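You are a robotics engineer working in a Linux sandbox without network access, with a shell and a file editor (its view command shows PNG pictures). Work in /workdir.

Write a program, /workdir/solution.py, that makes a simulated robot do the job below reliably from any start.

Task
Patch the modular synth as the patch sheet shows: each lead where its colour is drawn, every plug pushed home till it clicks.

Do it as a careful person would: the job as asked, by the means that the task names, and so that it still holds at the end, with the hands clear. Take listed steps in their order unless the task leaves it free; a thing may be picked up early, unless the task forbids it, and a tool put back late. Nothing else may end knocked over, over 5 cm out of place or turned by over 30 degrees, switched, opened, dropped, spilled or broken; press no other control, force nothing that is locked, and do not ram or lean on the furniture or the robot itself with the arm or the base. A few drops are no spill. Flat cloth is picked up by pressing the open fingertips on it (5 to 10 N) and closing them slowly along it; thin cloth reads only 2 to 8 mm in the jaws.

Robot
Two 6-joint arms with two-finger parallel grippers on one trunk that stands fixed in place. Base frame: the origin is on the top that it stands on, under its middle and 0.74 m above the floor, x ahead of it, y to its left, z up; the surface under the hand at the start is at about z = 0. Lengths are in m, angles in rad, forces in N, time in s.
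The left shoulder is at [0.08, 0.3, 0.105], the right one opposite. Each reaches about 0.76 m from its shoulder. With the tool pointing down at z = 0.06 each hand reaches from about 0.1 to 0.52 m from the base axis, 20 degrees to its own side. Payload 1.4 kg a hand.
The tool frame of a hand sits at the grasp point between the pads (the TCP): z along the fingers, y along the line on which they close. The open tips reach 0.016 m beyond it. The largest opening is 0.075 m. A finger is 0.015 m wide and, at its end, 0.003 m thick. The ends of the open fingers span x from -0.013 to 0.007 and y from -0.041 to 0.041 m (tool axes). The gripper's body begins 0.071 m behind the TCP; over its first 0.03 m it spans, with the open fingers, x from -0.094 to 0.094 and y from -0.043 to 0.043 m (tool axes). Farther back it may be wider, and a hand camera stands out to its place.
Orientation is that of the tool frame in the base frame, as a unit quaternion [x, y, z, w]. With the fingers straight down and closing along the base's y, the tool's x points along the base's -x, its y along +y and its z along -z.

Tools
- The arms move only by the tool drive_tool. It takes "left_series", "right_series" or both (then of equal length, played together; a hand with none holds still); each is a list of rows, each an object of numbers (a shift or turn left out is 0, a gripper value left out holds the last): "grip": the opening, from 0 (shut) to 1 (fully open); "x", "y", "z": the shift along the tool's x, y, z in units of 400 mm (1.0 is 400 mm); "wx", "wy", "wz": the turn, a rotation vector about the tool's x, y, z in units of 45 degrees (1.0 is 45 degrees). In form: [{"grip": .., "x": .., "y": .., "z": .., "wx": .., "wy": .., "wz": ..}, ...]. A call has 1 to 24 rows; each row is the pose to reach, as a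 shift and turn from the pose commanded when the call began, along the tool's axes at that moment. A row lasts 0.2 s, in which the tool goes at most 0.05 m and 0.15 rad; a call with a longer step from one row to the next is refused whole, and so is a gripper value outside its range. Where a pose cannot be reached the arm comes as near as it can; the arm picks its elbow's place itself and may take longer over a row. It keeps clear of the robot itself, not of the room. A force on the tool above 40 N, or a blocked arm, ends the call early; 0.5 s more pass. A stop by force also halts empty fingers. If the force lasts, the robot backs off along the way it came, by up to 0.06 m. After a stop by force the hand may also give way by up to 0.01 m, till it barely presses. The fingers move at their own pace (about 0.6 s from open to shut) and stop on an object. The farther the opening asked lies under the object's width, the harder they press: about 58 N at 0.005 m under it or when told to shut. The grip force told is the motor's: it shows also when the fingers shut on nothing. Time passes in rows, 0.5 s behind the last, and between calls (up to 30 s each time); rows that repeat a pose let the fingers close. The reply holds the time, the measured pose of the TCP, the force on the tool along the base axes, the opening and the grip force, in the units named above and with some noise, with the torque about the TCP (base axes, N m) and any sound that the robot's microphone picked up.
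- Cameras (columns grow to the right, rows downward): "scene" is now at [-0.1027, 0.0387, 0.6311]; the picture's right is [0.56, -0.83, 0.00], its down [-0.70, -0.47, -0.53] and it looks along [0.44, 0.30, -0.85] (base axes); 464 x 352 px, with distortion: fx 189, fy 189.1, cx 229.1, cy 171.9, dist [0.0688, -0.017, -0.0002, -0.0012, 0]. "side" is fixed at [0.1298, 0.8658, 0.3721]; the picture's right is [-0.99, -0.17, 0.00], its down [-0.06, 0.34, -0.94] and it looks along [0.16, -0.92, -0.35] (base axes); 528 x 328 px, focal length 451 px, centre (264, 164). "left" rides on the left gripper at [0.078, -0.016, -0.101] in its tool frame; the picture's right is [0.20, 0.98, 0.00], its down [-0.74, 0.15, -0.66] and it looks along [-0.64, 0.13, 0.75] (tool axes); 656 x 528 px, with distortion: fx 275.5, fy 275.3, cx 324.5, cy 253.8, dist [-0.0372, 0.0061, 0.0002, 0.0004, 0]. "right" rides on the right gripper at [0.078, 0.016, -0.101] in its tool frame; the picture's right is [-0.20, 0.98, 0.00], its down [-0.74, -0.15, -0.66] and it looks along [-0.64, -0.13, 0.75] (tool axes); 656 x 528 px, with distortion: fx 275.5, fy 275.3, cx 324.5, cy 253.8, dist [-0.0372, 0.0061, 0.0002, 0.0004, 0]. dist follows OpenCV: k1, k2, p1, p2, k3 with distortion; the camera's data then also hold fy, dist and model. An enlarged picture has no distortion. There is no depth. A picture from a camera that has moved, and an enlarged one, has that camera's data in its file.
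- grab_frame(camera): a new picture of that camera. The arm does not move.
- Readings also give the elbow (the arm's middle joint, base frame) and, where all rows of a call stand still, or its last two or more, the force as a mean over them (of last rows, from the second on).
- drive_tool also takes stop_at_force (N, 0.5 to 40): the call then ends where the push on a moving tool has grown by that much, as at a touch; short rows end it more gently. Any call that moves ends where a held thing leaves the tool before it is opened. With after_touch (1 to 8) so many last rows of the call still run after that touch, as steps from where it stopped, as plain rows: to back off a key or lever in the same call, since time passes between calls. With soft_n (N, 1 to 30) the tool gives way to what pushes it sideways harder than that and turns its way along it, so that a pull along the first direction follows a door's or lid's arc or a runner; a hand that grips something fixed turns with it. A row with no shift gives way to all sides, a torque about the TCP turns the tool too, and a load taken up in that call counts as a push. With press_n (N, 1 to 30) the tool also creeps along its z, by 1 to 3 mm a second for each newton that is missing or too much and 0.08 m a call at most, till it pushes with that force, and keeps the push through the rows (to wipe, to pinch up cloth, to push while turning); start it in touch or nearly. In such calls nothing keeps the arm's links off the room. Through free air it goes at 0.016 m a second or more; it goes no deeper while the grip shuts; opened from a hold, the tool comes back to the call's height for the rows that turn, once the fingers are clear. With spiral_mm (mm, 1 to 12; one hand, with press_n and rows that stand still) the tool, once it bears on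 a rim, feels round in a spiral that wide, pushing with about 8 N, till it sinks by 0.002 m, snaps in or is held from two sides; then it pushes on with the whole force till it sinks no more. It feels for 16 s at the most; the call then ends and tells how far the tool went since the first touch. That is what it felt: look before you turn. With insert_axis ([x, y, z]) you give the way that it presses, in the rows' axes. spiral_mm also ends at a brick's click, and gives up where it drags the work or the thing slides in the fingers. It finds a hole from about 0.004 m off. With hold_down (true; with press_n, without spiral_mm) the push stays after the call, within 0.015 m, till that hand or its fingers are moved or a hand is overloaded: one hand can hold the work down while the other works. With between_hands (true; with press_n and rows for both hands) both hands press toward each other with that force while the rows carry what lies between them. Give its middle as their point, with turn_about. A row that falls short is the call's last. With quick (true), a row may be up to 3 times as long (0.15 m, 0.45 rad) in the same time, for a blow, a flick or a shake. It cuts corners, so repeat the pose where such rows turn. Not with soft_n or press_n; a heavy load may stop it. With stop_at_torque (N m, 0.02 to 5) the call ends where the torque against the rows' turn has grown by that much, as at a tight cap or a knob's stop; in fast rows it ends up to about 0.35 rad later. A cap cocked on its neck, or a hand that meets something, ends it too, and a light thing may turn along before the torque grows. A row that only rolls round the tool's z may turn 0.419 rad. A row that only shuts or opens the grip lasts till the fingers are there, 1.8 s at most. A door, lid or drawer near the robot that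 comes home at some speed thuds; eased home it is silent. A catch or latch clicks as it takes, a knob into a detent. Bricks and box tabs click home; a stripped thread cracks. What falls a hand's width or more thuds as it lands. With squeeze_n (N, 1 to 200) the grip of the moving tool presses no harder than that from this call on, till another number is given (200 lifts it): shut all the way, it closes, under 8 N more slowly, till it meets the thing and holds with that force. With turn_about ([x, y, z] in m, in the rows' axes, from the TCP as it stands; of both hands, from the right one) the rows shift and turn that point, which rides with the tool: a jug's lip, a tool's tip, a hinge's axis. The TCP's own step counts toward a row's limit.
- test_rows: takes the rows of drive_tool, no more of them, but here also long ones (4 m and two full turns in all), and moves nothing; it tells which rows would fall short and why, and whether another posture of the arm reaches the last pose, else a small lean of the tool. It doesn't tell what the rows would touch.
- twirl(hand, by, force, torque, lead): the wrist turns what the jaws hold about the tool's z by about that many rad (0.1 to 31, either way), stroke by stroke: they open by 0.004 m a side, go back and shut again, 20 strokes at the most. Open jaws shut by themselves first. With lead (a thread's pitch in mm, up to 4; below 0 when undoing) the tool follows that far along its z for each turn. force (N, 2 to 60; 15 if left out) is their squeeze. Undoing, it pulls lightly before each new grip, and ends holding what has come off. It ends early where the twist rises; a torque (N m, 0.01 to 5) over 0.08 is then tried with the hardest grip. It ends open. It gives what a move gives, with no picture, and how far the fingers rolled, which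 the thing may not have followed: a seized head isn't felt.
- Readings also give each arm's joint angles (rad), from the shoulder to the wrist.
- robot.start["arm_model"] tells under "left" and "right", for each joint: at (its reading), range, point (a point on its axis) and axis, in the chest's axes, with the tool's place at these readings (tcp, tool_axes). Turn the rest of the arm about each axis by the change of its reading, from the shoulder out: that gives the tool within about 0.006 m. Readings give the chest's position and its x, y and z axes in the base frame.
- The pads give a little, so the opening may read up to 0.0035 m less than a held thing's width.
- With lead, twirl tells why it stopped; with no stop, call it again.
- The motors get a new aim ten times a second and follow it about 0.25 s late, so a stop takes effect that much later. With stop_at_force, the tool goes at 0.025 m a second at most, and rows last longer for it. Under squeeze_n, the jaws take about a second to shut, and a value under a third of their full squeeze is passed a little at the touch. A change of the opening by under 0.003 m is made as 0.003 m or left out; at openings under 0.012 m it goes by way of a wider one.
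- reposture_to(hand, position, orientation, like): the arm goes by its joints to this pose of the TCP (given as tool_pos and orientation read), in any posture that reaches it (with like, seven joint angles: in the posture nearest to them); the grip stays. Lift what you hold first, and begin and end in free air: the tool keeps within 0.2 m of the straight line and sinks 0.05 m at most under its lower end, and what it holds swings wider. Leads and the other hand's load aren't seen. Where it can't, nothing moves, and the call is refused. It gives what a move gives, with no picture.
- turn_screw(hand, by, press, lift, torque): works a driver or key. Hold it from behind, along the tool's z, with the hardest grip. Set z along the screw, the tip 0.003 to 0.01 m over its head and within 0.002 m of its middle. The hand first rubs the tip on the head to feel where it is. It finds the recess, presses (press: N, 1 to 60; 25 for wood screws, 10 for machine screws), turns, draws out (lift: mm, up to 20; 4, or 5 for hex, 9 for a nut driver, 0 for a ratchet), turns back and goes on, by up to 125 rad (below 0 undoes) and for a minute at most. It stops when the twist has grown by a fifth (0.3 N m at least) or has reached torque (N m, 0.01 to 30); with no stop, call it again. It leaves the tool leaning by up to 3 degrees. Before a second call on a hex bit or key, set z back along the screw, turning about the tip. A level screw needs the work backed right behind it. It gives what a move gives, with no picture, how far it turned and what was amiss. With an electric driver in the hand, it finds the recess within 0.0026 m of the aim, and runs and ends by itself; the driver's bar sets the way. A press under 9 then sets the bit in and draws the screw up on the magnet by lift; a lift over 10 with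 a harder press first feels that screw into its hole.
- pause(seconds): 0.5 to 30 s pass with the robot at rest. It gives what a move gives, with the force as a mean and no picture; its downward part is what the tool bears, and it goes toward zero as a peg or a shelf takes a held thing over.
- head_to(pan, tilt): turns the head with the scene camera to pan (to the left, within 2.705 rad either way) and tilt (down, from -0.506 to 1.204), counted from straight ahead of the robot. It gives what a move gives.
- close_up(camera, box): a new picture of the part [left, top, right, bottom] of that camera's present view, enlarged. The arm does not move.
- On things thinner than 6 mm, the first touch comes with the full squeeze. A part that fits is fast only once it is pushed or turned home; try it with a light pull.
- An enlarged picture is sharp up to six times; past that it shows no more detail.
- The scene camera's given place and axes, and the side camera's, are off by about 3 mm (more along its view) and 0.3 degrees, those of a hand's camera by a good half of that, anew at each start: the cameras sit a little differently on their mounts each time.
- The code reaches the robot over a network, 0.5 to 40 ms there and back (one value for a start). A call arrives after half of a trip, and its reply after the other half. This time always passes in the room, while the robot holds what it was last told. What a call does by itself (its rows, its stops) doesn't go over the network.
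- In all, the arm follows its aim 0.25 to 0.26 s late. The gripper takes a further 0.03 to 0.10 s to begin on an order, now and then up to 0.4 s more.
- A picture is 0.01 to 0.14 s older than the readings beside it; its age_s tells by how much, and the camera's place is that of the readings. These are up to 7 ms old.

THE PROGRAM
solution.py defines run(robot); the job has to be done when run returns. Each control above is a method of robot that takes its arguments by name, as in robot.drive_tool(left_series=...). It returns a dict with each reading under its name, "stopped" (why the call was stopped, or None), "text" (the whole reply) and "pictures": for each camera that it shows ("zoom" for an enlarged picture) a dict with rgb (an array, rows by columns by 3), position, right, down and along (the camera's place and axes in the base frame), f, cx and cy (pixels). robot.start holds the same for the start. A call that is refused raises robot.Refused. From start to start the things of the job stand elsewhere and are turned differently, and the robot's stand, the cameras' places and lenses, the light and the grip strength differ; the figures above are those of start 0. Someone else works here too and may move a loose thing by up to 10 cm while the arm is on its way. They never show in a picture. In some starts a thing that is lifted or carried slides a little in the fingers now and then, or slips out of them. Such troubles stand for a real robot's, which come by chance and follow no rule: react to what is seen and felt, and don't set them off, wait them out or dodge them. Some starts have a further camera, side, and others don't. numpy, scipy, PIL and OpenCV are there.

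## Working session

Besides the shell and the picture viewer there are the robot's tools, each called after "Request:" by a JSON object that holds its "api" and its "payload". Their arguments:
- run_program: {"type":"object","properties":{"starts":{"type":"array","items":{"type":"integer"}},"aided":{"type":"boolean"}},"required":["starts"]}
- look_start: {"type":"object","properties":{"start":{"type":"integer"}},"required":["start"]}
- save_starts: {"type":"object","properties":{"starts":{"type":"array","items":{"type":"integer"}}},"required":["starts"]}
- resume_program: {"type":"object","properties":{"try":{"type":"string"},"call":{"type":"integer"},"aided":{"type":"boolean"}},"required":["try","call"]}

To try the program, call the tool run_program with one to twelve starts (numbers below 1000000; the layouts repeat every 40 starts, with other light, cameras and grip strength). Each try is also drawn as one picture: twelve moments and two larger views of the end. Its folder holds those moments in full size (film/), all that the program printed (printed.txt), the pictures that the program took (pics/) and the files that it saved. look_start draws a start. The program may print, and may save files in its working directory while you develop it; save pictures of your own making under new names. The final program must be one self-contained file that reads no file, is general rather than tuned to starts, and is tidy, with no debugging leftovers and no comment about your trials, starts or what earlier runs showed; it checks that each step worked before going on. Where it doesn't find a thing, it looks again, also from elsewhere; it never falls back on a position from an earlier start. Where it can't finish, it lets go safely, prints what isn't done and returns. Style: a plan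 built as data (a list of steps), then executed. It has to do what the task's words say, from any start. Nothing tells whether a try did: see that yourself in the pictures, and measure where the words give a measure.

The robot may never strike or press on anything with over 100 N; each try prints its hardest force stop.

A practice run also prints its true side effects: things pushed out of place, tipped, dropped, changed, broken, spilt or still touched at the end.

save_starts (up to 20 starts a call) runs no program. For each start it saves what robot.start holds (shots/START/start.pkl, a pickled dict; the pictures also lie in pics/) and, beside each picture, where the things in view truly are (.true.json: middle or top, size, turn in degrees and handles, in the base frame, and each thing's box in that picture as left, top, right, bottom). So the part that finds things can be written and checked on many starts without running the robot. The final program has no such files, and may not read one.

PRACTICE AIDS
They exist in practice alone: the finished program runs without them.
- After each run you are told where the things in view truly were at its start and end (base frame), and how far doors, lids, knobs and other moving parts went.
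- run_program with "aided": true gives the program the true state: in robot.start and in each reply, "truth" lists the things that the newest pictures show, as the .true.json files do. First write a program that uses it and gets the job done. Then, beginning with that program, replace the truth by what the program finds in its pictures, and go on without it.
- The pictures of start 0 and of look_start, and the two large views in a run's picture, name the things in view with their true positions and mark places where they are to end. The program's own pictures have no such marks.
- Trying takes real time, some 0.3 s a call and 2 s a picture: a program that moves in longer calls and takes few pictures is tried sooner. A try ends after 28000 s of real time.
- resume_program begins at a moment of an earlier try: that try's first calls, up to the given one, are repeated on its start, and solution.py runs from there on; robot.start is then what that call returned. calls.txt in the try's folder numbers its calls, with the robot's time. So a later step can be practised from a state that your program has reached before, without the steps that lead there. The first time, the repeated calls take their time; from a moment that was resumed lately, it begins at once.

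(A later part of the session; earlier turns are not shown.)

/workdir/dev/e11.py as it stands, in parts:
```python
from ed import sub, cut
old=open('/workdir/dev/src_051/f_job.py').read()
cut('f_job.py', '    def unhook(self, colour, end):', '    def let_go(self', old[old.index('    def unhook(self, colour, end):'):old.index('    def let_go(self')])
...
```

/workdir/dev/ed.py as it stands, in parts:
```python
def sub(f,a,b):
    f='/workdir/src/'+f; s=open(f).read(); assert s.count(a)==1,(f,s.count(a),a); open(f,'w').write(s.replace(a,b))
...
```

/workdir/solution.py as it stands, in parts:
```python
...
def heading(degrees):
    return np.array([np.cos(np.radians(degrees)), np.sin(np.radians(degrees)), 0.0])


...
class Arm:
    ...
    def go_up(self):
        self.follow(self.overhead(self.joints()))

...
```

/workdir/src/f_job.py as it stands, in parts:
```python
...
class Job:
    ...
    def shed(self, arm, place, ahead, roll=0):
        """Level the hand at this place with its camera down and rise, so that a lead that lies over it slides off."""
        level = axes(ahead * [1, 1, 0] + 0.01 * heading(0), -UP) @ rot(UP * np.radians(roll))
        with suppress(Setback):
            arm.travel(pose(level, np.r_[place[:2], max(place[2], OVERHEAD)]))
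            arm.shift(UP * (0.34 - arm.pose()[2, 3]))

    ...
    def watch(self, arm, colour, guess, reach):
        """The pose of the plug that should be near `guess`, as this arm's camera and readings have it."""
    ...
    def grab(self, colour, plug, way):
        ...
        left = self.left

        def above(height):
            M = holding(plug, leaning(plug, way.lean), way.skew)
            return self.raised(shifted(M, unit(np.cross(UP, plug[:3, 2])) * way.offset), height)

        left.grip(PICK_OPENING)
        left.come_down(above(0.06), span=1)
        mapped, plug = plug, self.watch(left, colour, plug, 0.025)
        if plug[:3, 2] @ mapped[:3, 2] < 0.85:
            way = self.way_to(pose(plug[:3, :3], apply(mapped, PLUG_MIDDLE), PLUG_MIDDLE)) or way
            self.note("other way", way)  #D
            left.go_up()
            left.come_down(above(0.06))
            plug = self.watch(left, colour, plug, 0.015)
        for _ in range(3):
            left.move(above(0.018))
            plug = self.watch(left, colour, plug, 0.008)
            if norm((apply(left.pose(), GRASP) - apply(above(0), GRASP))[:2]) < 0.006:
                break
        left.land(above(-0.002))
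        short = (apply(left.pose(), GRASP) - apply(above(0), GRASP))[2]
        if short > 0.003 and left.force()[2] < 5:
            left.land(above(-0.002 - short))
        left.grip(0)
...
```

```bash
cd /workdir/dev; python3 - <<'E'
from ed import *
sub('f_job.py','''        mapped, plug = plug, self.watch(left, colour, plug, 0.025)
        if plug[:3, 2] @ mapped''','''        try:
            mapped, plug = plug, self.watch(left, colour, plug, 0.025)
        except Setback:
            # A plug that the head sees but that isn't on the table may hang from this very hand.
            if self.setbacks:
                left.go_up()
                self.shed(left, np.array([0.32, 0.08, 0.22]), heading(-45))
            raise
        if plug[:3, 2] @ mapped''')
E
python3 build.py dev; python3 -m pyflakes ../solution.py 2>&1 | head; python3 -c "import ast;ast.parse(open('/workdir/solution.py').read())"; cp -r ../src src_055
```

```text
python3.13: No module named pyflakes
```

Request:
{"api": "run_program", "payload": {"starts": [62,228,69,70,71,72,73,74,75,76,77,78]}}

```text
start 62: the program ran to its end; ended at 908 s after 847 calls; force stops 2, the hardest at 42 N; side effects: none; picture: runs/055_start62/film.png
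truly, at the start (base frame, m): yellow synth lead middle [0.17, 0.311, 0.003]; yellow patch plug middle [0.205, 0.212, 0.006], turned -169.0 degrees; yellow patch plug middle [0.238, 0.231, 0.006], turned 71.0 degrees; red synth lead middle [0.211, 0.04, 0.003]; red patch plug middle [0.231, 0.143, 0.006], turned 147.0 degrees; red patch plug middle [0.266, 0.129, 0.006], turned 1.0 degrees; blue synth lead middle [0.322, 0.029, 0.003]; blue patch plug middle [0.303, 0.133, 0.006], turned 16.0 degrees; blue patch plug middle [0.341, 0.133, 0.006], turned 53.0 degrees; green synth lead middle [0.294, 0.351, 0.003]; green patch plug middle [0.301, 0.245, 0.006], turned 98.0 degrees; green patch plug middle [0.338, 0.255, 0.006], turned -179.0 degrees; sequencer knob middle [0.456, 0.306, 0.103], turned to 135.0 degrees (shut 0.0, open 270.0); oscillator knob middle [0.451, 0.251, 0.103], turned to 0.0 degrees (shut 0.0, open 270.0); filter knob middle [0.446, 0.195, 0.103], turned to 270.0 degrees (shut 0.0, open 270.0); black piano key middle [0.448, -0.27, 0.014], turned -89.0 degrees
truly, at the end (base frame, m): yellow synth lead middle [0.365, 0.31, 0.056]; yellow patch plug middle [0.422, 0.264, 0.079], turned -101.0 degrees; yellow patch plug middle [0.427, 0.32, 0.079], turned -70.0 degrees; red synth lead middle [0.308, 0.251, 0.063]; red patch plug middle [0.392, 0.213, 0.053], turned -156.0 degrees; red patch plug middle [0.395, 0.242, 0.053], turned 101.0 degrees; blue synth lead middle [0.356, 0.185, 0.065]; blue patch plug middle [0.415, 0.187, 0.079], turned 119.0 degrees; blue patch plug middle [0.41, 0.131, 0.079], turned -9.0 degrees; green synth lead middle [0.318, 0.151, 0.052]; green patch plug middle [0.381, 0.088, 0.053], turned -115.0 degrees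; green patch plug middle [0.39, 0.186, 0.053], turned -68.0 degrees; white piano key middle [0.309, -0.264, 0.008], turned -91.0 degrees; white piano key middle [0.309, -0.213, 0.008], turned -90.0 degrees; white piano key middle [0.308, -0.162, 0.008], turned -90.0 degrees; sequencer knob middle [0.456, 0.306, 0.103], turned to 135.0 degrees (shut 0.0, open 270.0)
truly, parts that move: sequencer knob turns from 0 (shut) to 270 (open) degrees: 135 at the start, 135 to 135 on the way, 135 at the end; oscillator knob turns from 0 (shut) to 270 (open) degrees: 0 at the start, 0 to 0 on the way, 0 at the end; filter knob turns from 0 (shut) to 270 (open) degrees: 270 at the start, 270 to 270 on the way, 270 at the end; wobbler knob turns from 0 (shut) to 270 (open) degrees: 135 at the start, 135 to 135 on the way, 135 at the end; output knob turns from 0 (shut) to 270 (open) degrees: 0 at the start, 0 to 0 on the way, 0 at the end
yellow into sequencer pitch: the left hand's opening reads 3.2 mm: it has no proper hold
All leads are patched.

start 228: the program ran to its end; ended at 1246 s after 1169 calls; force stops 0; side effects: none; picture: runs/055_start228/film.png
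truly, at the start (base frame, m): yellow synth lead middle [0.273, 0.423, 0.003]; yellow patch plug middle [0.238, 0.324, 0.006], turned 152.0 degrees; yellow patch plug middle [0.276, 0.318, 0.006], turned 32.0 degrees; red synth lead middle [0.19, -0.037, 0.003]; red patch plug middle [0.2, 0.068, 0.006], turned 153.0 degrees; red patch plug middle [0.237, 0.058, 0.006], turned 7.0 degrees; blue synth lead middle [0.266, -0.034, 0.003]; blue patch plug middle [0.301, 0.065, 0.006], turned -15.0 degrees; blue patch plug middle [0.334, 0.047, 0.006], turned 35.0 degrees; green synth lead middle [0.365, 0.288, 0.002]; green patch plug middle [0.295, 0.209, 0.006], turned -23.0 degrees; green patch plug middle [0.327, 0.189, 0.006], turned 105.0 degrees; sequencer knob middle [0.454, 0.316, 0.103], turned to 135.0 degrees (shut 0.0, open 270.0); oscillator knob middle [0.453, 0.26, 0.103], turned to 0.0 degrees (shut 0.0, open 270.0); filter knob middle [0.452, 0.204, 0.103], turned to 270.0 degrees (shut 0.0, open 270.0); modular synth middle [0.449, 0.204, 0.063], turned -91.0 degrees
truly, at the end (base frame, m): yellow synth lead middle [0.404, 0.317, 0.058]; yellow patch plug middle [0.455, 0.279, 0.079], turned -121.0 degrees; yellow patch plug middle [0.464, 0.334, 0.079], turned -68.0 degrees; red synth lead middle [0.343, 0.273, 0.05]; red patch plug middle [0.421, 0.23, 0.053], turned 93.0 degrees; red patch plug middle [0.425, 0.259, 0.053], turned 94.0 degrees; blue synth lead middle [0.378, 0.126, 0.074]; blue patch plug middle [0.351, 0.014, 0.014], turned 98.0 degrees; blue patch plug middle [0.442, 0.202, 0.079], turned 114.0 degrees; green synth lead middle [0.338, 0.176, 0.051]; green patch plug middle [0.4, 0.107, 0.053], turned -130.0 degrees; green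 patch plug middle [0.416, 0.204, 0.053], turned -69.0 degrees; white piano key middle [0.309, -0.264, 0.008], turned -91.0 degrees; white piano key middle [0.309, -0.213, 0.008], turned -90.0 degrees; white piano key middle [0.308, -0.162, 0.008], turned -90.0 degrees; white piano key middle [0.306, -0.111, 0.008], turned -90.0 degrees
truly, parts that move: sequencer knob turns from 0 (shut) to 270 (open) degrees: 135 at the start, 134.3 to 135 on the way, 134.3 at the end; oscillator knob turns from 0 (shut) to 270 (open) degrees: 0 at the start, 0 to 0 on the way, 0 at the end; filter knob turns from 0 (shut) to 270 (open) degrees: 270 at the start, 270 to 270 on the way, 270 at the end; wobbler knob turns from 0 (shut) to 270 (open) degrees: 135 at the start, 135 to 135 on the way, 135 at the end; output knob turns from 0 (shut) to 270 (open) degrees: 0 at the start, 0 to 0 on the way, 0 at the end
green into filter out: something holds the left hand back
green into filter out: something holds the left hand back
blue into wobbler sine: the plug lay where it can't be gripped and has been raked out first
blue into wobbler sine: the plug lay where it can't be gripped and has been raked out first
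blue into wobbler sine: a pose is out of the left arm's reach
blue into wobbler sine: a pose is out of the left arm's reach
blue into wobbler sine: the plug lay where it can't be gripped and has been raked out first
blue into wobbler sine: the plug lay where it can't be gripped and has been raked out first
blue into wobbler sine: the plug lay where it can't be gripped and has been raked out first
blue into wobbler sine: the plug lay where it can't be gripped and has been raked out first
blue into wobbler sine: the plug lay where it can't be gripped and has been raked out first
blue into wobbler sine: the plug lay where it can't be gripped and has been raked out first
blue into wobbler sine: the plug lay where it can't be gripped and has been raked out first
Not done: blue into wobbler sine

start 69: the program ran to its end; ended at 856 s after 804 calls; force stops 1, the hardest at 40 N; side effects: none; picture: runs/055_start69/film.png
truly, at the start (base frame, m): yellow synth lead middle [0.233, 0.428, 0.003]; yellow patch plug middle [0.232, 0.323, 0.006], turned 170.0 degrees; yellow patch plug middle [0.269, 0.329, 0.006], turned 50.0 degrees; red synth lead middle [0.265, 0.092, 0.003]; red patch plug middle [0.194, 0.17, 0.006], turned -167.0 degrees; red patch plug middle [0.227, 0.19, 0.006], turned 63.0 degrees; blue synth lead middle [0.248, 0.009, 0.004]; blue patch plug middle [0.29, 0.108, 0.009], turned -129.0 degrees; blue patch plug middle [0.334, 0.073, 0.006], turned 179.0 degrees; green synth lead middle [0.306, 0.323, 0.003]; green patch plug middle [0.286, 0.22, 0.006], turned 80.0 degrees; green patch plug middle [0.324, 0.219, 0.006], turned 166.0 degrees; sequencer knob middle [0.448, 0.277, 0.103], turned to 135.0 degrees (shut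 0.0, open 270.0); oscillator knob middle [0.448, 0.221, 0.103], turned to 0.0 degrees (shut 0.0, open 270.0); black piano key middle [0.448, -0.27, 0.014], turned -89.0 degrees; black piano key middle [0.443, -0.229, 0.014], turned -90.0 degrees
truly, at the end (base frame, m): yellow synth lead middle [0.33, 0.272, 0.107]; yellow patch plug middle [0.419, 0.232, 0.079], turned -98.0 degrees; yellow patch plug middle [0.418, 0.288, 0.079], turned -56.0 degrees; red synth lead middle [0.313, 0.212, 0.056]; red patch plug middle [0.394, 0.178, 0.053], turned 81.0 degrees; red patch plug middle [0.393, 0.207, 0.053], turned 121.0 degrees; blue synth lead middle [0.375, 0.143, 0.058]; blue patch plug middle [0.42, 0.098, 0.079], turned 150.0 degrees; blue patch plug middle [0.419, 0.154, 0.079], turned 121.0 degrees; green synth lead middle [0.333, 0.113, 0.053]; green patch plug middle [0.395, 0.053, 0.053], turned 105.0 degrees; green patch plug middle [0.394, 0.151, 0.053], turned -57.0 degrees; white piano key middle [0.309, -0.213, 0.008], turned -90.0 degrees; white piano key middle [0.309, -0.264, 0.008], turned -91.0 degrees; white piano key middle [0.308, -0.162, 0.008], turned -90.0 degrees; white piano key middle [0.306, -0.111, 0.008], turned -90.0 degrees
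truly, parts that move: sequencer knob turns from 0 (shut) to 270 (open) degrees: 135 at the start, 135 to 135 on the way, 135 at the end; oscillator knob turns from 0 (shut) to 270 (open) degrees: 0 at the start, 0 to 0 on the way, 0 at the end; filter knob turns from 0 (shut) to 270 (open) degrees: 270 at the start, 270 to 270 on the way, 270 at the end; wobbler knob turns from 0 (shut) to 270 (open) degrees: 135 at the start, 135 to 135 on the way, 135 at the end; output knob turns from 0 (shut) to 270 (open) degrees: 0 at the start, 0 to 0 on the way, 0 at the end
green into output in: the left hand's opening reads 0.0 mm: it has no proper hold
All leads are patched.

start 70: the program ran to its end; ended at 855 s after 799 calls; force stops 0; side effects: none; picture: runs/055_start70/film.png
truly, at the start (base frame, m): yellow synth lead middle [0.281, 0.307, 0.003]; yellow patch plug middle [0.226, 0.217, 0.006], turned 140.0 degrees; yellow patch plug middle [0.262, 0.204, 0.006], turned 20.0 degrees; red synth lead middle [0.262, -0.04, 0.003]; red patch plug middle [0.278, 0.052, 0.006], turned 175.0 degrees; red patch plug middle [0.316, 0.053, 0.006], turned 12.0 degrees; blue synth lead middle [0.322, 0.041, 0.003]; blue patch plug middle [0.328, 0.146, 0.006], turned 1.0 degrees; blue patch plug middle [0.365, 0.137, 0.006], turned 57.0 degrees; green synth lead middle [0.383, 0.397, 0.003]; green patch plug middle [0.319, 0.313, 0.006], turned 53.0 degrees; green patch plug middle [0.353, 0.296, 0.006], turned 139.0 degrees; sequencer knob middle [0.466, 0.261, 0.103], turned to 135.0 degrees (shut 0.0, open 270.0); oscillator knob middle [0.466, 0.206, 0.103], turned to 0.0 degrees (shut 0.0, open 270.0); black piano key middle [0.448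, -0.27, 0.014], turned -89.0 degrees; black piano key middle [0.443, -0.229, 0.014], turned -90.0 degrees
truly, at the end (base frame, m): yellow synth lead middle [0.348, 0.255, 0.107]; yellow patch plug middle [0.437, 0.217, 0.079], turned -92.0 degrees; yellow patch plug middle [0.437, 0.273, 0.079], turned -55.0 degrees; red synth lead middle [0.338, 0.205, 0.051]; red patch plug middle [0.411, 0.192, 0.053], turned 116.0 degrees; red patch plug middle [0.411, 0.164, 0.053], turned -43.0 degrees; blue synth lead middle [0.377, 0.112, 0.058]; blue patch plug middle [0.436, 0.139, 0.079], turned 108.0 degrees; blue patch plug middle [0.436, 0.083, 0.079], turned 96.0 degrees; green synth lead middle [0.324, 0.104, 0.079]; green patch plug middle [0.41, 0.038, 0.053], turned -88.0 degrees; green patch plug middle [0.41, 0.137, 0.053], turned -82.0 degrees; white piano key middle [0.309, -0.264, 0.008], turned -91.0 degrees; white piano key middle [0.309, -0.213, 0.008], turned -90.0 degrees; white piano key middle [0.308, -0.162, 0.008], turned -90.0 degrees; white piano key middle [0.306, -0.111, 0.008], turned -90.0 degrees
truly, parts that move: sequencer knob turns from 0 (shut) to 270 (open) degrees: 135 at the start, 135 to 135 on the way, 135 at the end; oscillator knob turns from 0 (shut) to 270 (open) degrees: 0 at the start, 0 to 0 on the way, 0 at the end; filter knob turns from 0 (shut) to 270 (open) degrees: 270 at the start, 270 to 270 on the way, 270 at the end; output knob turns from 0 (shut) to 270 (open) degrees: 0 at the start, 0 to 0 on the way, 0 at the end; wobbler knob turns from 0 (shut) to 270 (open) degrees: 135 at the start, 135 to 135 on the way, 135 at the end
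All leads are patched.

start 71: the program ran to its end; ended at 974 s after 889 calls; force stops 0; side effects: none; picture: runs/055_start71/film.png
truly, at the start (base frame, m): yellow synth lead middle [0.229, 0.339, 0.003]; yellow patch plug middle [0.228, 0.234, 0.006], turned 171.0 degrees; yellow patch plug middle [0.265, 0.24, 0.006], turned 51.0 degrees; red synth lead middle [0.297, 0.017, 0.003]; red patch plug middle [0.228, 0.101, 0.006], turned -163.0 degrees; red patch plug middle [0.264, 0.114, 0.006], turned -170.0 degrees; blue synth lead middle [0.37, -0.002, 0.003]; blue patch plug middle [0.343, 0.096, 0.006], turned 12.0 degrees; blue patch plug middle [0.354, 0.102, 0.006], turned -169.0 degrees; green synth lead middle [0.316, 0.318, 0.003]; green patch plug middle [0.326, 0.213, 0.006], turned 99.0 degrees; green patch plug middle [0.362, 0.224, 0.006], turned -177.0 degrees; sequencer knob middle [0.465, 0.252, 0.103], turned to 135.0 degrees (shut 0.0, open 270.0); oscillator knob middle [0.464, 0.196, 0.103], turned to 0.0 degrees (shut 0.0, open 270.0); black piano key middle [0.448, -0.27, 0.014], turned -89.0 degrees; black piano key middle [0.443, -0.229, 0.014], turned -90.0 degrees
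truly, at the end (base frame, m): yellow synth lead middle [0.347, 0.247, 0.112]; yellow patch plug middle [0.435, 0.207, 0.079], turned -97.0 degrees; yellow patch plug middle [0.436, 0.263, 0.079], turned -62.0 degrees; red synth lead middle [0.321, 0.18, 0.072]; red patch plug middle [0.408, 0.154, 0.053], turned 113.0 degrees; red patch plug middle [0.409, 0.183, 0.053], turned 118.0 degrees; blue synth lead middle [0.361, 0.097, 0.073]; blue patch plug middle [0.434, 0.129, 0.079], turned -74.0 degrees; blue patch plug middle [0.432, 0.074, 0.079], turned 39.0 degrees; green synth lead middle [0.324, 0.084, 0.076]; green patch plug middle [0.408, 0.127, 0.053], turned -67.0 degrees; green patch plug middle [0.406, 0.029, 0.053], turned -37.0 degrees; white piano key middle [0.309, -0.213, 0.008], turned -90.0 degrees; white piano key middle [0.309, -0.264, 0.008], turned -91.0 degrees; white piano key middle [0.308, -0.162, 0.008], turned -90.0 degrees; white piano key middle [0.306, -0.111, 0.008], turned -90.0 degrees
truly, parts that move: sequencer knob turns from 0 (shut) to 270 (open) degrees: 135 at the start, 135 to 135 on the way, 135 at the end; oscillator knob turns from 0 (shut) to 270 (open) degrees: 0 at the start, 0 to 0 on the way, 0 at the end; filter knob turns from 0 (shut) to 270 (open) degrees: 270 at the start, 270 to 270 on the way, 270 at the end; wobbler knob turns from 0 (shut) to 270 (open) degrees: 135 at the start, 135 to 135 on the way, 135 at the end; output knob turns from 0 (shut) to 270 (open) degrees: 0 at the start, 0 to 0 on the way, 0 at the end
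blue into filter cutoff: the left hand's opening reads 0.0 mm: it has no proper hold
blue into filter cutoff: the left arm was stopped: stopped in row 4 (left hand): the held thing left the tool; the commanded pose is now the measured one
green into output in: a pose is out of the left arm's reach
All leads are patched.

start 72: the program ran to its end; ended at 882 s after 830 calls; force stops 0; side effects: none; picture: runs/055_start72/film.png
truly, at the start (base frame, m): yellow synth lead middle [0.207, 0.367, 0.003]; yellow patch plug middle [0.225, 0.263, 0.006], turned -179.0 degrees; yellow patch plug middle [0.26, 0.276, 0.006], turned 61.0 degrees; red synth lead middle [0.238, -0.008, 0.003]; red patch plug middle [0.204, 0.092, 0.006], turned 177.0 degrees; red patch plug middle [0.242, 0.097, 0.006], turned 31.0 degrees; blue synth lead middle [0.328, -0.041, 0.002]; blue patch plug middle [0.296, 0.053, 0.006], turned 66.0 degrees; blue patch plug middle [0.332, 0.062, 0.006], turned 42.0 degrees; green synth lead middle [0.293, 0.293, 0.003]; green patch plug middle [0.267, 0.191, 0.006], turned 76.0 degrees; green patch plug middle [0.305, 0.188, 0.006], turned 163.0 degrees; oscillator knob middle [0.442, 0.261, 0.103], turned to 0.0 degrees (shut 0.0, open 270.0); sequencer knob middle [0.446, 0.317, 0.103], turned to 135.0 degrees (shut 0.0, open 270.0); filter knob middle [0.439, 0.205, 0.103], turned to 270.0 degrees (shut 0.0, open 270.0); modular synth middle [0.436, 0.205, 0.063], turned -93.0 degrees
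truly, at the end (base frame, m): yellow synth lead middle [0.354, 0.31, 0.06]; yellow patch plug middle [0.417, 0.33, 0.078], turned -60.0 degrees; yellow patch plug middle [0.413, 0.274, 0.079], turned -15.0 degrees; red synth lead middle [0.299, 0.258, 0.077]; red patch plug middle [0.385, 0.222, 0.053], turned 83.0 degrees; red patch plug middle [0.387, 0.251, 0.053], turned 102.0 degrees; blue synth lead middle [0.321, 0.165, 0.084]; blue patch plug middle [0.409, 0.196, 0.079], turned 118.0 degrees; blue patch plug middle [0.406, 0.14, 0.079], turned 87.0 degrees; green synth lead middle [0.298, 0.159, 0.073]; green patch plug middle [0.383, 0.195, 0.053], turned -78.0 degrees; green patch plug middle [0.378, 0.097, 0.053], turned -20.0 degrees; white piano key middle [0.309, -0.264, 0.008], turned -91.0 degrees; white piano key middle [0.309, -0.213, 0.008], turned -90.0 degrees; white piano key middle [0.308, -0.162, 0.008], turned -90.0 degrees; white piano key middle [0.306, -0.111, 0.008], turned -90.0 degrees
truly, parts that move: oscillator knob turns from 0 (shut) to 270 (open) degrees: 0 at the start, 0 to 0 on the way, 0 at the end; sequencer knob turns from 0 (shut) to 270 (open) degrees: 135 at the start, 135 to 135 on the way, 135 at the end; filter knob turns from 0 (shut) to 270 (open) degrees: 270 at the start, 270 to 270 on the way, 270 at the end; wobbler knob turns from 0 (shut) to 270 (open) degrees: 135 at the start, 135 to 135 on the way, 135 at the end; output knob turns from 0 (shut) to 270 (open) degrees: 0 at the start, 0 to 0 on the way, 0 at the end
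All leads are patched.

start 73: the program ran to its end; ended at 970 s after 929 calls; force stops 0; side effects: none; picture: runs/055_start73/film.png
truly, at the start (base frame, m): yellow synth lead middle [0.235, 0.341, 0.003]; yellow patch plug middle [0.181, 0.25, 0.006], turned 140.0 degrees; yellow patch plug middle [0.216, 0.237, 0.006], turned 20.0 degrees; red synth lead middle [0.269, 0.047, 0.007]; red patch plug middle [0.23, 0.143, 0.006], turned -168.0 degrees; red patch plug middle [0.266, 0.151, 0.006], turned -169.0 degrees; blue synth lead middle [0.283, -0.021, 0.003]; blue patch plug middle [0.288, 0.084, 0.006], turned 141.0 degrees; blue patch plug middle [0.325, 0.075, 0.006], turned 52.0 degrees; green synth lead middle [0.355, 0.335, 0.003]; green patch plug middle [0.289, 0.253, 0.006], turned 55.0 degrees; green patch plug middle [0.322, 0.234, 0.006], turned 138.0 degrees; sequencer knob middle [0.46, 0.246, 0.103], turned to 135.0 degrees (shut 0.0, open 270.0); oscillator knob middle [0.456, 0.19, 0.103], turned to 0.0 degrees (shut 0.0, open 270.0); black piano key middle [0.448, -0.27, 0.014], turned -89.0 degrees; black piano key middle [0.443, -0.229, 0.014], turned -90.0 degrees
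truly, at the end (base frame, m): yellow synth lead middle [0.342, 0.246, 0.116]; yellow patch plug middle [0.428, 0.203, 0.079], turned -99.0 degrees; yellow patch plug middle [0.431, 0.258, 0.079], turned -59.0 degrees; red synth lead middle [0.361, 0.208, 0.043]; red patch plug middle [0.399, 0.151, 0.053], turned 134.0 degrees; red patch plug middle [0.401, 0.18, 0.053], turned 113.0 degrees; blue synth lead middle [0.371, 0.108, 0.057]; blue patch plug middle [0.419, 0.069, 0.079], turned -154.0 degrees; blue patch plug middle [0.423, 0.125, 0.079], turned 125.0 degrees; green synth lead middle [0.317, 0.081, 0.053]; green patch plug middle [0.397, 0.124, 0.053], turned -74.0 degrees; green patch plug middle [0.391, 0.026, 0.053], turned -52.0 degrees; white piano key middle [0.309, -0.264, 0.008], turned -91.0 degrees; white piano key middle [0.309, -0.213, 0.008], turned -90.0 degrees; white piano key middle [0.308, -0.162, 0.008], turned -90.0 degrees; white piano key middle [0.306, -0.111, 0.008], turned -90.0 degrees
truly, parts that move: sequencer knob turns from 0 (shut) to 270 (open) degrees: 135 at the start, 135 to 135 on the way, 135 at the end; oscillator knob turns from 0 (shut) to 270 (open) degrees: 0 at the start, 0 to 0 on the way, 0 at the end; filter knob turns from 0 (shut) to 270 (open) degrees: 270 at the start, 270 to 270 on the way, 270 at the end; wobbler knob turns from 0 (shut) to 270 (open) degrees: 135 at the start, 135 to 135 on the way, 135 at the end; output knob turns from 0 (shut) to 270 (open) degrees: 0 at the start, 0 to 0 on the way, 0 at the end
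green into output in: the left hand's opening reads 1.1 mm: it has no proper hold
green into output in: the left hand's opening reads 4.6 mm: it has no proper hold
green into output in: the plug lay where it can't be gripped and has been raked out first
All leads are patched.

start 74: the program ran to its end; ended at 927 s after 860 calls; force stops 1, the hardest at 43 N; side effects: none; picture: runs/055_start74/film.png
truly, at the start (base frame, m): yellow synth lead middle [0.198, 0.402, 0.003]; yellow patch plug middle [0.211, 0.297, 0.006], turned 178.0 degrees; yellow patch plug middle [0.247, 0.309, 0.006], turned 58.0 degrees; red synth lead middle [0.244, 0.068, 0.003]; red patch plug middle [0.193, 0.159, 0.006], turned -179.0 degrees; red patch plug middle [0.23, 0.173, 0.006], turned 30.0 degrees; blue synth lead middle [0.262, 0.0, 0.004]; blue patch plug middle [0.291, 0.102, 0.006], turned 164.0 degrees; blue patch plug middle [0.324, 0.085, 0.006], turned 153.0 degrees; green synth lead middle [0.348, 0.287, 0.003]; green patch plug middle [0.297, 0.199, 0.006], turned 21.0 degrees; green patch plug middle [0.33, 0.181, 0.006], turned 144.0 degrees; sequencer knob middle [0.446, 0.288, 0.103], turned to 135.0 degrees (shut 0.0, open 270.0); oscillator knob middle [0.447, 0.232, 0.103], turned to 0.0 degrees (shut 0.0, open 270.0); black piano key middle [0.448, -0.27, 0.014], turned -89.0 degrees; filter knob middle [0.447, 0.176, 0.103], turned to 270.0 degrees (shut 0.0, open 270.0)
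truly, at the end (base frame, m): yellow synth lead middle [0.354, 0.285, 0.056]; yellow patch plug middle [0.417, 0.243, 0.079], turned -112.0 degrees; yellow patch plug middle [0.417, 0.299, 0.079], turned -51.0 degrees; red synth lead middle [0.307, 0.223, 0.068]; red patch plug middle [0.392, 0.189, 0.053], turned 111.0 degrees; red patch plug middle [0.392, 0.218, 0.053], turned 108.0 degrees; blue synth lead middle [0.356, 0.162, 0.067]; blue patch plug middle [0.419, 0.109, 0.079], turned 160.0 degrees; blue patch plug middle [0.418, 0.165, 0.079], turned 119.0 degrees; green synth lead middle [0.316, 0.109, 0.05]; green patch plug middle [0.393, 0.162, 0.053], turned -61.0 degrees; green patch plug middle [0.394, 0.064, 0.053], turned -43.0 degrees; white piano key middle [0.309, -0.264, 0.008], turned -91.0 degrees; white piano key middle [0.309, -0.213, 0.008], turned -90.0 degrees; white piano key middle [0.308, -0.162, 0.008], turned -90.0 degrees; white piano key middle [0.306, -0.111, 0.008], turned -90.0 degrees
truly, parts that move: sequencer knob turns from 0 (shut) to 270 (open) degrees: 135 at the start, 135 to 135 on the way, 135 at the end; oscillator knob turns from 0 (shut) to 270 (open) degrees: 0 at the start, 0 to 0 on the way, 0 at the end; filter knob turns from 0 (shut) to 270 (open) degrees: 270 at the start, 270 to 270 on the way, 270 at the end; wobbler knob turns from 0 (shut) to 270 (open) degrees: 135 at the start, 135 to 135 on the way, 135 at the end; output knob turns from 0 (shut) to 270 (open) degrees: 0 at the start, 0 to 0 on the way, 0 at the end
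All leads are patched.

start 75: the program ran to its end; ended at 1217 s after 1110 calls; force stops 1, the hardest at 40 N; side effects: none; picture: runs/055_start75/film.png
truly, at the start (base frame, m): yellow synth lead middle [0.277, 0.357, 0.003]; yellow patch plug middle [0.218, 0.27, 0.006], turned 153.0 degrees; yellow patch plug middle [0.252, 0.255, 0.006], turned 159.0 degrees; red synth lead middle [0.191, 0.044, 0.003]; red patch plug middle [0.212, 0.147, 0.006], turned 147.0 degrees; red patch plug middle [0.247, 0.133, 0.006], turned 1.0 degrees; blue synth lead middle [0.305, 0.05, 0.003]; blue patch plug middle [0.297, 0.154, 0.006], turned 8.0 degrees; blue patch plug middle [0.334, 0.151, 0.006], turned 54.0 degrees; green synth lead middle [0.322, 0.331, 0.004]; green patch plug middle [0.304, 0.227, 0.006], turned 1.0 degrees; green patch plug middle [0.341, 0.227, 0.006], turned 2.0 degrees; sequencer knob middle [0.454, 0.307, 0.103], turned to 135.0 degrees (shut 0.0, open 270.0); oscillator knob middle [0.449, 0.251, 0.103], turned to 0.0 degrees (shut 0.0, open 270.0); filter knob middle [0.445, 0.195, 0.103], turned to 270.0 degrees (shut 0.0, open 270.0); black piano key middle [0.448, -0.27, 0.014], turned -89.0 degrees
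truly, at the end (base frame, m): yellow synth lead middle [0.37, 0.253, 0.069]; yellow patch plug middle [0.421, 0.264, 0.079], turned -169.0 degrees; yellow patch plug middle [0.425, 0.32, 0.079], turned -6.0 degrees; red synth lead middle [0.384, 0.228, 0.086]; red patch plug middle [0.391, 0.213, 0.053], turned 105.0 degrees; red patch plug middle [0.393, 0.242, 0.053], turned 99.0 degrees; blue synth lead middle [0.352, 0.176, 0.069]; blue patch plug middle [0.41, 0.13, 0.079], turned 173.0 degrees; blue patch plug middle [0.414, 0.186, 0.078], turned 105.0 degrees; green synth lead middle [0.346, 0.178, 0.063]; green patch plug middle [0.389, 0.186, 0.053], turned -59.0 degrees; green patch plug middle [0.381, 0.088, 0.053], turned -34.0 degrees; white piano key middle [0.309, -0.264, 0.008], turned -91.0 degrees; white piano key middle [0.309, -0.213, 0.008], turned -90.0 degrees; white piano key middle [0.308, -0.162, 0.008], turned -90.0 degrees; white piano key middle [0.306, -0.111, 0.008], turned -90.0 degrees
truly, parts that move: sequencer knob turns from 0 (shut) to 270 (open) degrees: 135 at the start, 135 to 135 on the way, 135 at the end; oscillator knob turns from 0 (shut) to 270 (open) degrees: 0 at the start, 0 to 0 on the way, 0 at the end; filter knob turns from 0 (shut) to 270 (open) degrees: 270 at the start, 270 to 270 on the way, 270 at the end; wobbler knob turns from 0 (shut) to 270 (open) degrees: 135 at the start, 135 to 135 on the way, 135 at the end; output knob turns from 0 (shut) to 270 (open) degrees: 0 at the start, 0 to 0 on the way, 0 at the end
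blue into wobbler sine: the left hand's camera doesn't show the blue plug where it should be
blue into wobbler sine: the plug lay where it can't be gripped and has been raked out first
blue into wobbler sine: the plug lay where it can't be gripped and has been raked out first
blue into wobbler sine: the plug lay where it can't be gripped and has been raked out first
blue into wobbler sine: the left arm was stopped: stopped in row 4 (left hand): the force on the tool passed its limit at 40 N (the readings are from after the stop); the commanded pose is now the measured one
blue into wobbler sine: the plug lay where it can't be gripped and has been raked out first
blue into wobbler sine: the left hand's opening reads 1.1 mm: it has no proper hold
blue into wobbler sine: the plug lay where it can't be gripped and has been raked out first
blue into wobbler sine: the plug lay where it can't be gripped and has been raked out first
All leads are patched.

start 76: the program ran to its end; ended at 915 s after 854 calls; force stops 0; side effects: none; picture: runs/055_start76/film.png
truly, at the start (base frame, m): yellow synth lead middle [0.281, 0.409, 0.003]; yellow patch plug middle [0.243, 0.311, 0.006], turned 150.0 degrees; yellow patch plug middle [0.28, 0.304, 0.006], turned 30.0 degrees; red synth lead middle [0.127, 0.126, 0.003]; red patch plug middle [0.178, 0.218, 0.006], turned 129.0 degrees; red patch plug middle [0.207, 0.194, 0.006], turned -17.0 degrees; blue synth lead middle [0.314, 0.016, 0.003]; blue patch plug middle [0.288, 0.118, 0.006], turned 18.0 degrees; blue patch plug middle [0.326, 0.12, 0.006], turned 64.0 degrees; green synth lead middle [0.342, 0.325, 0.003]; green patch plug middle [0.303, 0.228, 0.006], turned 72.0 degrees; green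 patch plug middle [0.34, 0.22, 0.006], turned 155.0 degrees; sequencer knob middle [0.452, 0.243, 0.103], turned to 135.0 degrees (shut 0.0, open 270.0); oscillator knob middle [0.449, 0.187, 0.103], turned to 0.0 degrees (shut 0.0, open 270.0); black piano key middle [0.448, -0.27, 0.014], turned -89.0 degrees; black piano key middle [0.443, -0.229, 0.014], turned -90.0 degrees
truly, at the end (base frame, m): yellow synth lead middle [0.355, 0.249, 0.066]; yellow patch plug middle [0.42, 0.2, 0.079], turned -117.0 degrees; yellow patch plug middle [0.423, 0.256, 0.079], turned -61.0 degrees; red synth lead middle [0.303, 0.179, 0.077]; red patch plug middle [0.391, 0.149, 0.053], turned 102.0 degrees; red patch plug middle [0.393, 0.178, 0.053], turned 101.0 degrees; blue synth lead middle [0.362, 0.12, 0.061]; blue patch plug middle [0.415, 0.122, 0.079], turned 125.0 degrees; blue patch plug middle [0.411, 0.067, 0.079], turned -146.0 degrees; green synth lead middle [0.317, 0.097, 0.048]; green patch plug middle [0.383, 0.024, 0.053], turned -96.0 degrees; green patch plug middle [0.39, 0.122, 0.053], turned -47.0 degrees; white piano key middle [0.309, -0.264, 0.008], turned -91.0 degrees; white piano key middle [0.309, -0.213, 0.008], turned -90.0 degrees; white piano key middle [0.308, -0.162, 0.008], turned -90.0 degrees; white piano key middle [0.306, -0.111, 0.008], turned -90.0 degrees
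truly, parts that move: sequencer knob turns from 0 (shut) to 270 (open) degrees: 135 at the start, 135 to 135 on the way, 135 at the end; oscillator knob turns from 0 (shut) to 270 (open) degrees: 0 at the start, 0 to 0 on the way, 0 at the end; filter knob turns from 0 (shut) to 270 (open) degrees: 270 at the start, 270 to 270 on the way, 270 at the end; wobbler knob turns from 0 (shut) to 270 (open) degrees: 135 at the start, 135 to 135 on the way, 135 at the end; output knob turns from 0 (shut) to 270 (open) degrees: 0 at the start, 0 to 0 on the way, 0 at the end
All leads are patched.

start 77: the program ran to its end; ended at 892 s after 829 calls; force stops 0; side effects: none; picture: runs/055_start77/film.png
truly, at the start (base frame, m): yellow synth lead middle [0.211, 0.349, 0.003]; yellow patch plug middle [0.224, 0.244, 0.006], turned 178.0 degrees; yellow patch plug middle [0.26, 0.256, 0.006], turned 58.0 degrees; red synth lead middle [0.19, 0.069, 0.003]; red patch plug middle [0.211, 0.173, 0.006], turned 147.0 degrees; red patch plug middle [0.246, 0.159, 0.006], turned 1.0 degrees; blue synth lead middle [0.338, -0.004, 0.003]; blue patch plug middle [0.305, 0.097, 0.006], turned 21.0 degrees; blue patch plug middle [0.343, 0.102, 0.006], turned 67.0 degrees; green synth lead middle [0.39, 0.433, 0.003]; green patch plug middle [0.403, 0.328, 0.006], turned 102.0 degrees; green patch plug middle [0.439, 0.339, 0.006], turned -176.0 degrees; sequencer knob middle [0.451, 0.24, 0.103], turned to 135.0 degrees (shut 0.0, open 270.0); black piano key middle [0.448, -0.27, 0.014], turned -89.0 degrees; oscillator knob middle [0.455, 0.184, 0.103], turned to 0.0 degrees (shut 0.0, open 270.0); black piano key middle [0.443, -0.229, 0.014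], turned -90.0 degrees
truly, at the end (base frame, m): yellow synth lead middle [0.333, 0.225, 0.113]; yellow patch plug middle [0.425, 0.193, 0.079], turned -90.0 degrees; yellow patch plug middle [0.421, 0.249, 0.079], turned -52.0 degrees; red synth lead middle [0.321, 0.175, 0.063]; red patch plug middle [0.403, 0.138, 0.053], turned 100.0 degrees; red patch plug middle [0.401, 0.166, 0.053], turned 125.0 degrees; blue synth lead middle [0.394, 0.128, 0.068]; blue patch plug middle [0.43, 0.115, 0.079], turned 129.0 degrees; blue patch plug middle [0.434, 0.059, 0.079], turned -24.0 degrees; green synth lead middle [0.325, 0.065, 0.062]; green patch plug middle [0.412, 0.013, 0.053], turned 141.0 degrees; green patch plug middle [0.405, 0.111, 0.053], turned -55.0 degrees; white piano key middle [0.309, -0.264, 0.008], turned -91.0 degrees; white piano key middle [0.309, -0.213, 0.008], turned -90.0 degrees; white piano key middle [0.308, -0.162, 0.008], turned -90.0 degrees; white piano key middle [0.306, -0.111, 0.008], turned -90.0 degrees
truly, parts that move: sequencer knob turns from 0 (shut) to 270 (open) degrees: 135 at the start, 135 to 135 on the way, 135 at the end; oscillator knob turns from 0 (shut) to 270 (open) degrees: 0 at the start, 0 to 0 on the way, 0 at the end; filter knob turns from 0 (shut) to 270 (open) degrees: 270 at the start, 270 to 270 on the way, 270 at the end; wobbler knob turns from 0 (shut) to 270 (open) degrees: 135 at the start, 135 to 135 on the way, 135 at the end; output knob turns from 0 (shut) to 270 (open) degrees: 0 at the start, 0 to 0 on the way, 0 at the end
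blue into wobbler sine: the plug lay where it can't be gripped and has been raked out first
All leads are patched.

start 78: the program ran to its end; ended at 1239 s after 1131 calls; force stops 0; side effects: none; picture: runs/055_start78/film.png
truly, at the start (base frame, m): yellow synth lead middle [0.197, 0.331, 0.003]; yellow patch plug middle [0.176, 0.227, 0.006], turned 160.0 degrees; yellow patch plug middle [0.214, 0.227, 0.006], turned 40.0 degrees; red synth lead middle [0.257, -0.054, 0.006]; red patch plug middle [0.245, 0.035, 0.006], turned 170.0 degrees; red patch plug middle [0.282, 0.032, 0.006], turned 3.0 degrees; blue synth lead middle [0.28, 0.016, 0.003]; blue patch plug middle [0.299, 0.12, 0.006], turned -5.0 degrees; blue patch plug middle [0.334, 0.106, 0.006], turned 48.0 degrees; green synth lead middle [0.328, 0.354, 0.003]; green patch plug middle [0.293, 0.254, 0.006], turned 74.0 degrees; green patch plug middle [0.331, 0.248, 0.006], turned 158.0 degrees; sequencer knob middle [0.466, 0.253, 0.103], turned to 135.0 degrees (shut 0.0, open 270.0); oscillator knob middle [0.461, 0.197, 0.103], turned to 0.0 degrees (shut 0.0, open 270.0); black piano key middle [0.448, -0.27, 0.014], turned -89.0 degrees; black piano key middle [0.443, -0.229, 0.014], turned -90.0 degrees
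truly, at the end (base frame, m): yellow synth lead middle [0.372, 0.268, 0.107]; yellow patch plug middle [0.453, 0.214, 0.079], turned -99.0 degrees; yellow patch plug middle [0.463, 0.269, 0.079], turned -66.0 degrees; red synth lead middle [0.362, 0.18, 0.032]; red patch plug middle [0.418, 0.166, 0.053], turned -178.0 degrees; red patch plug middle [0.423, 0.195, 0.053], turned 108.0 degrees; blue synth lead middle [0.349, 0.15, 0.026]; blue patch plug middle [0.387, 0.167, 0.006], turned -130.0 degrees; blue patch plug middle [0.438, 0.137, 0.079], turned 111.0 degrees; green synth lead middle [0.359, 0.121, 0.03]; green patch plug middle [0.395, 0.043, 0.053], turned -124.0 degrees; green patch plug middle [0.413, 0.14, 0.053], turned -75.0 degrees; white piano key middle [0.309, -0.264, 0.008], turned -91.0 degrees; white piano key middle [0.309, -0.213, 0.008], turned -90.0 degrees; white piano key middle [0.308, -0.162, 0.008], turned -90.0 degrees; white piano key middle [0.306, -0.111, 0.008], turned -90.0 degrees
truly, parts that move: sequencer knob turns from 0 (shut) to 270 (open) degrees: 135 at the start, 135 to 135 on the way, 135 at the end; oscillator knob turns from 0 (shut) to 270 (open) degrees: 0 at the start, 0 to 0 on the way, 0 at the end; filter knob turns from 0 (shut) to 270 (open) degrees: 270 at the start, 270 to 270 on the way, 270 at the end; output knob turns from 0 (shut) to 270 (open) degrees: 0 at the start, 0 to 0 on the way, 0 at the end; wobbler knob turns from 0 (shut) to 270 (open) degrees: 135 at the start, 135 to 135 on the way, 135 at the end
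red into filter in: the left hand's camera doesn't show the red plug where it should be
blue into wobbler sine: the plug lay where it can't be gripped and has been raked out first
blue into wobbler sine: the plug lay where it can't be gripped and has been raked out first
blue into wobbler sine: the plug lay where it can't be gripped and has been raked out first
blue into wobbler sine: the plug lay where it can't be gripped and has been raked out first
blue into wobbler sine: the plug lay where it can't be gripped and has been raked out first
blue into wobbler sine: the plug lay where it can't be gripped and has been raked out first
blue into wobbler sine: the plug lay where it can't be gripped and has been raked out first
blue into wobbler sine: the plug lay where it can't be gripped and has been raked out first
blue into wobbler sine: the plug lay where it can't be gripped and has been raked out first
blue into wobbler sine: the plug lay where it can't be gripped and has been raked out first
blue into wobbler sine: the plug lay where it can't be gripped and has been raked out first
Not done: blue into wobbler sine
```

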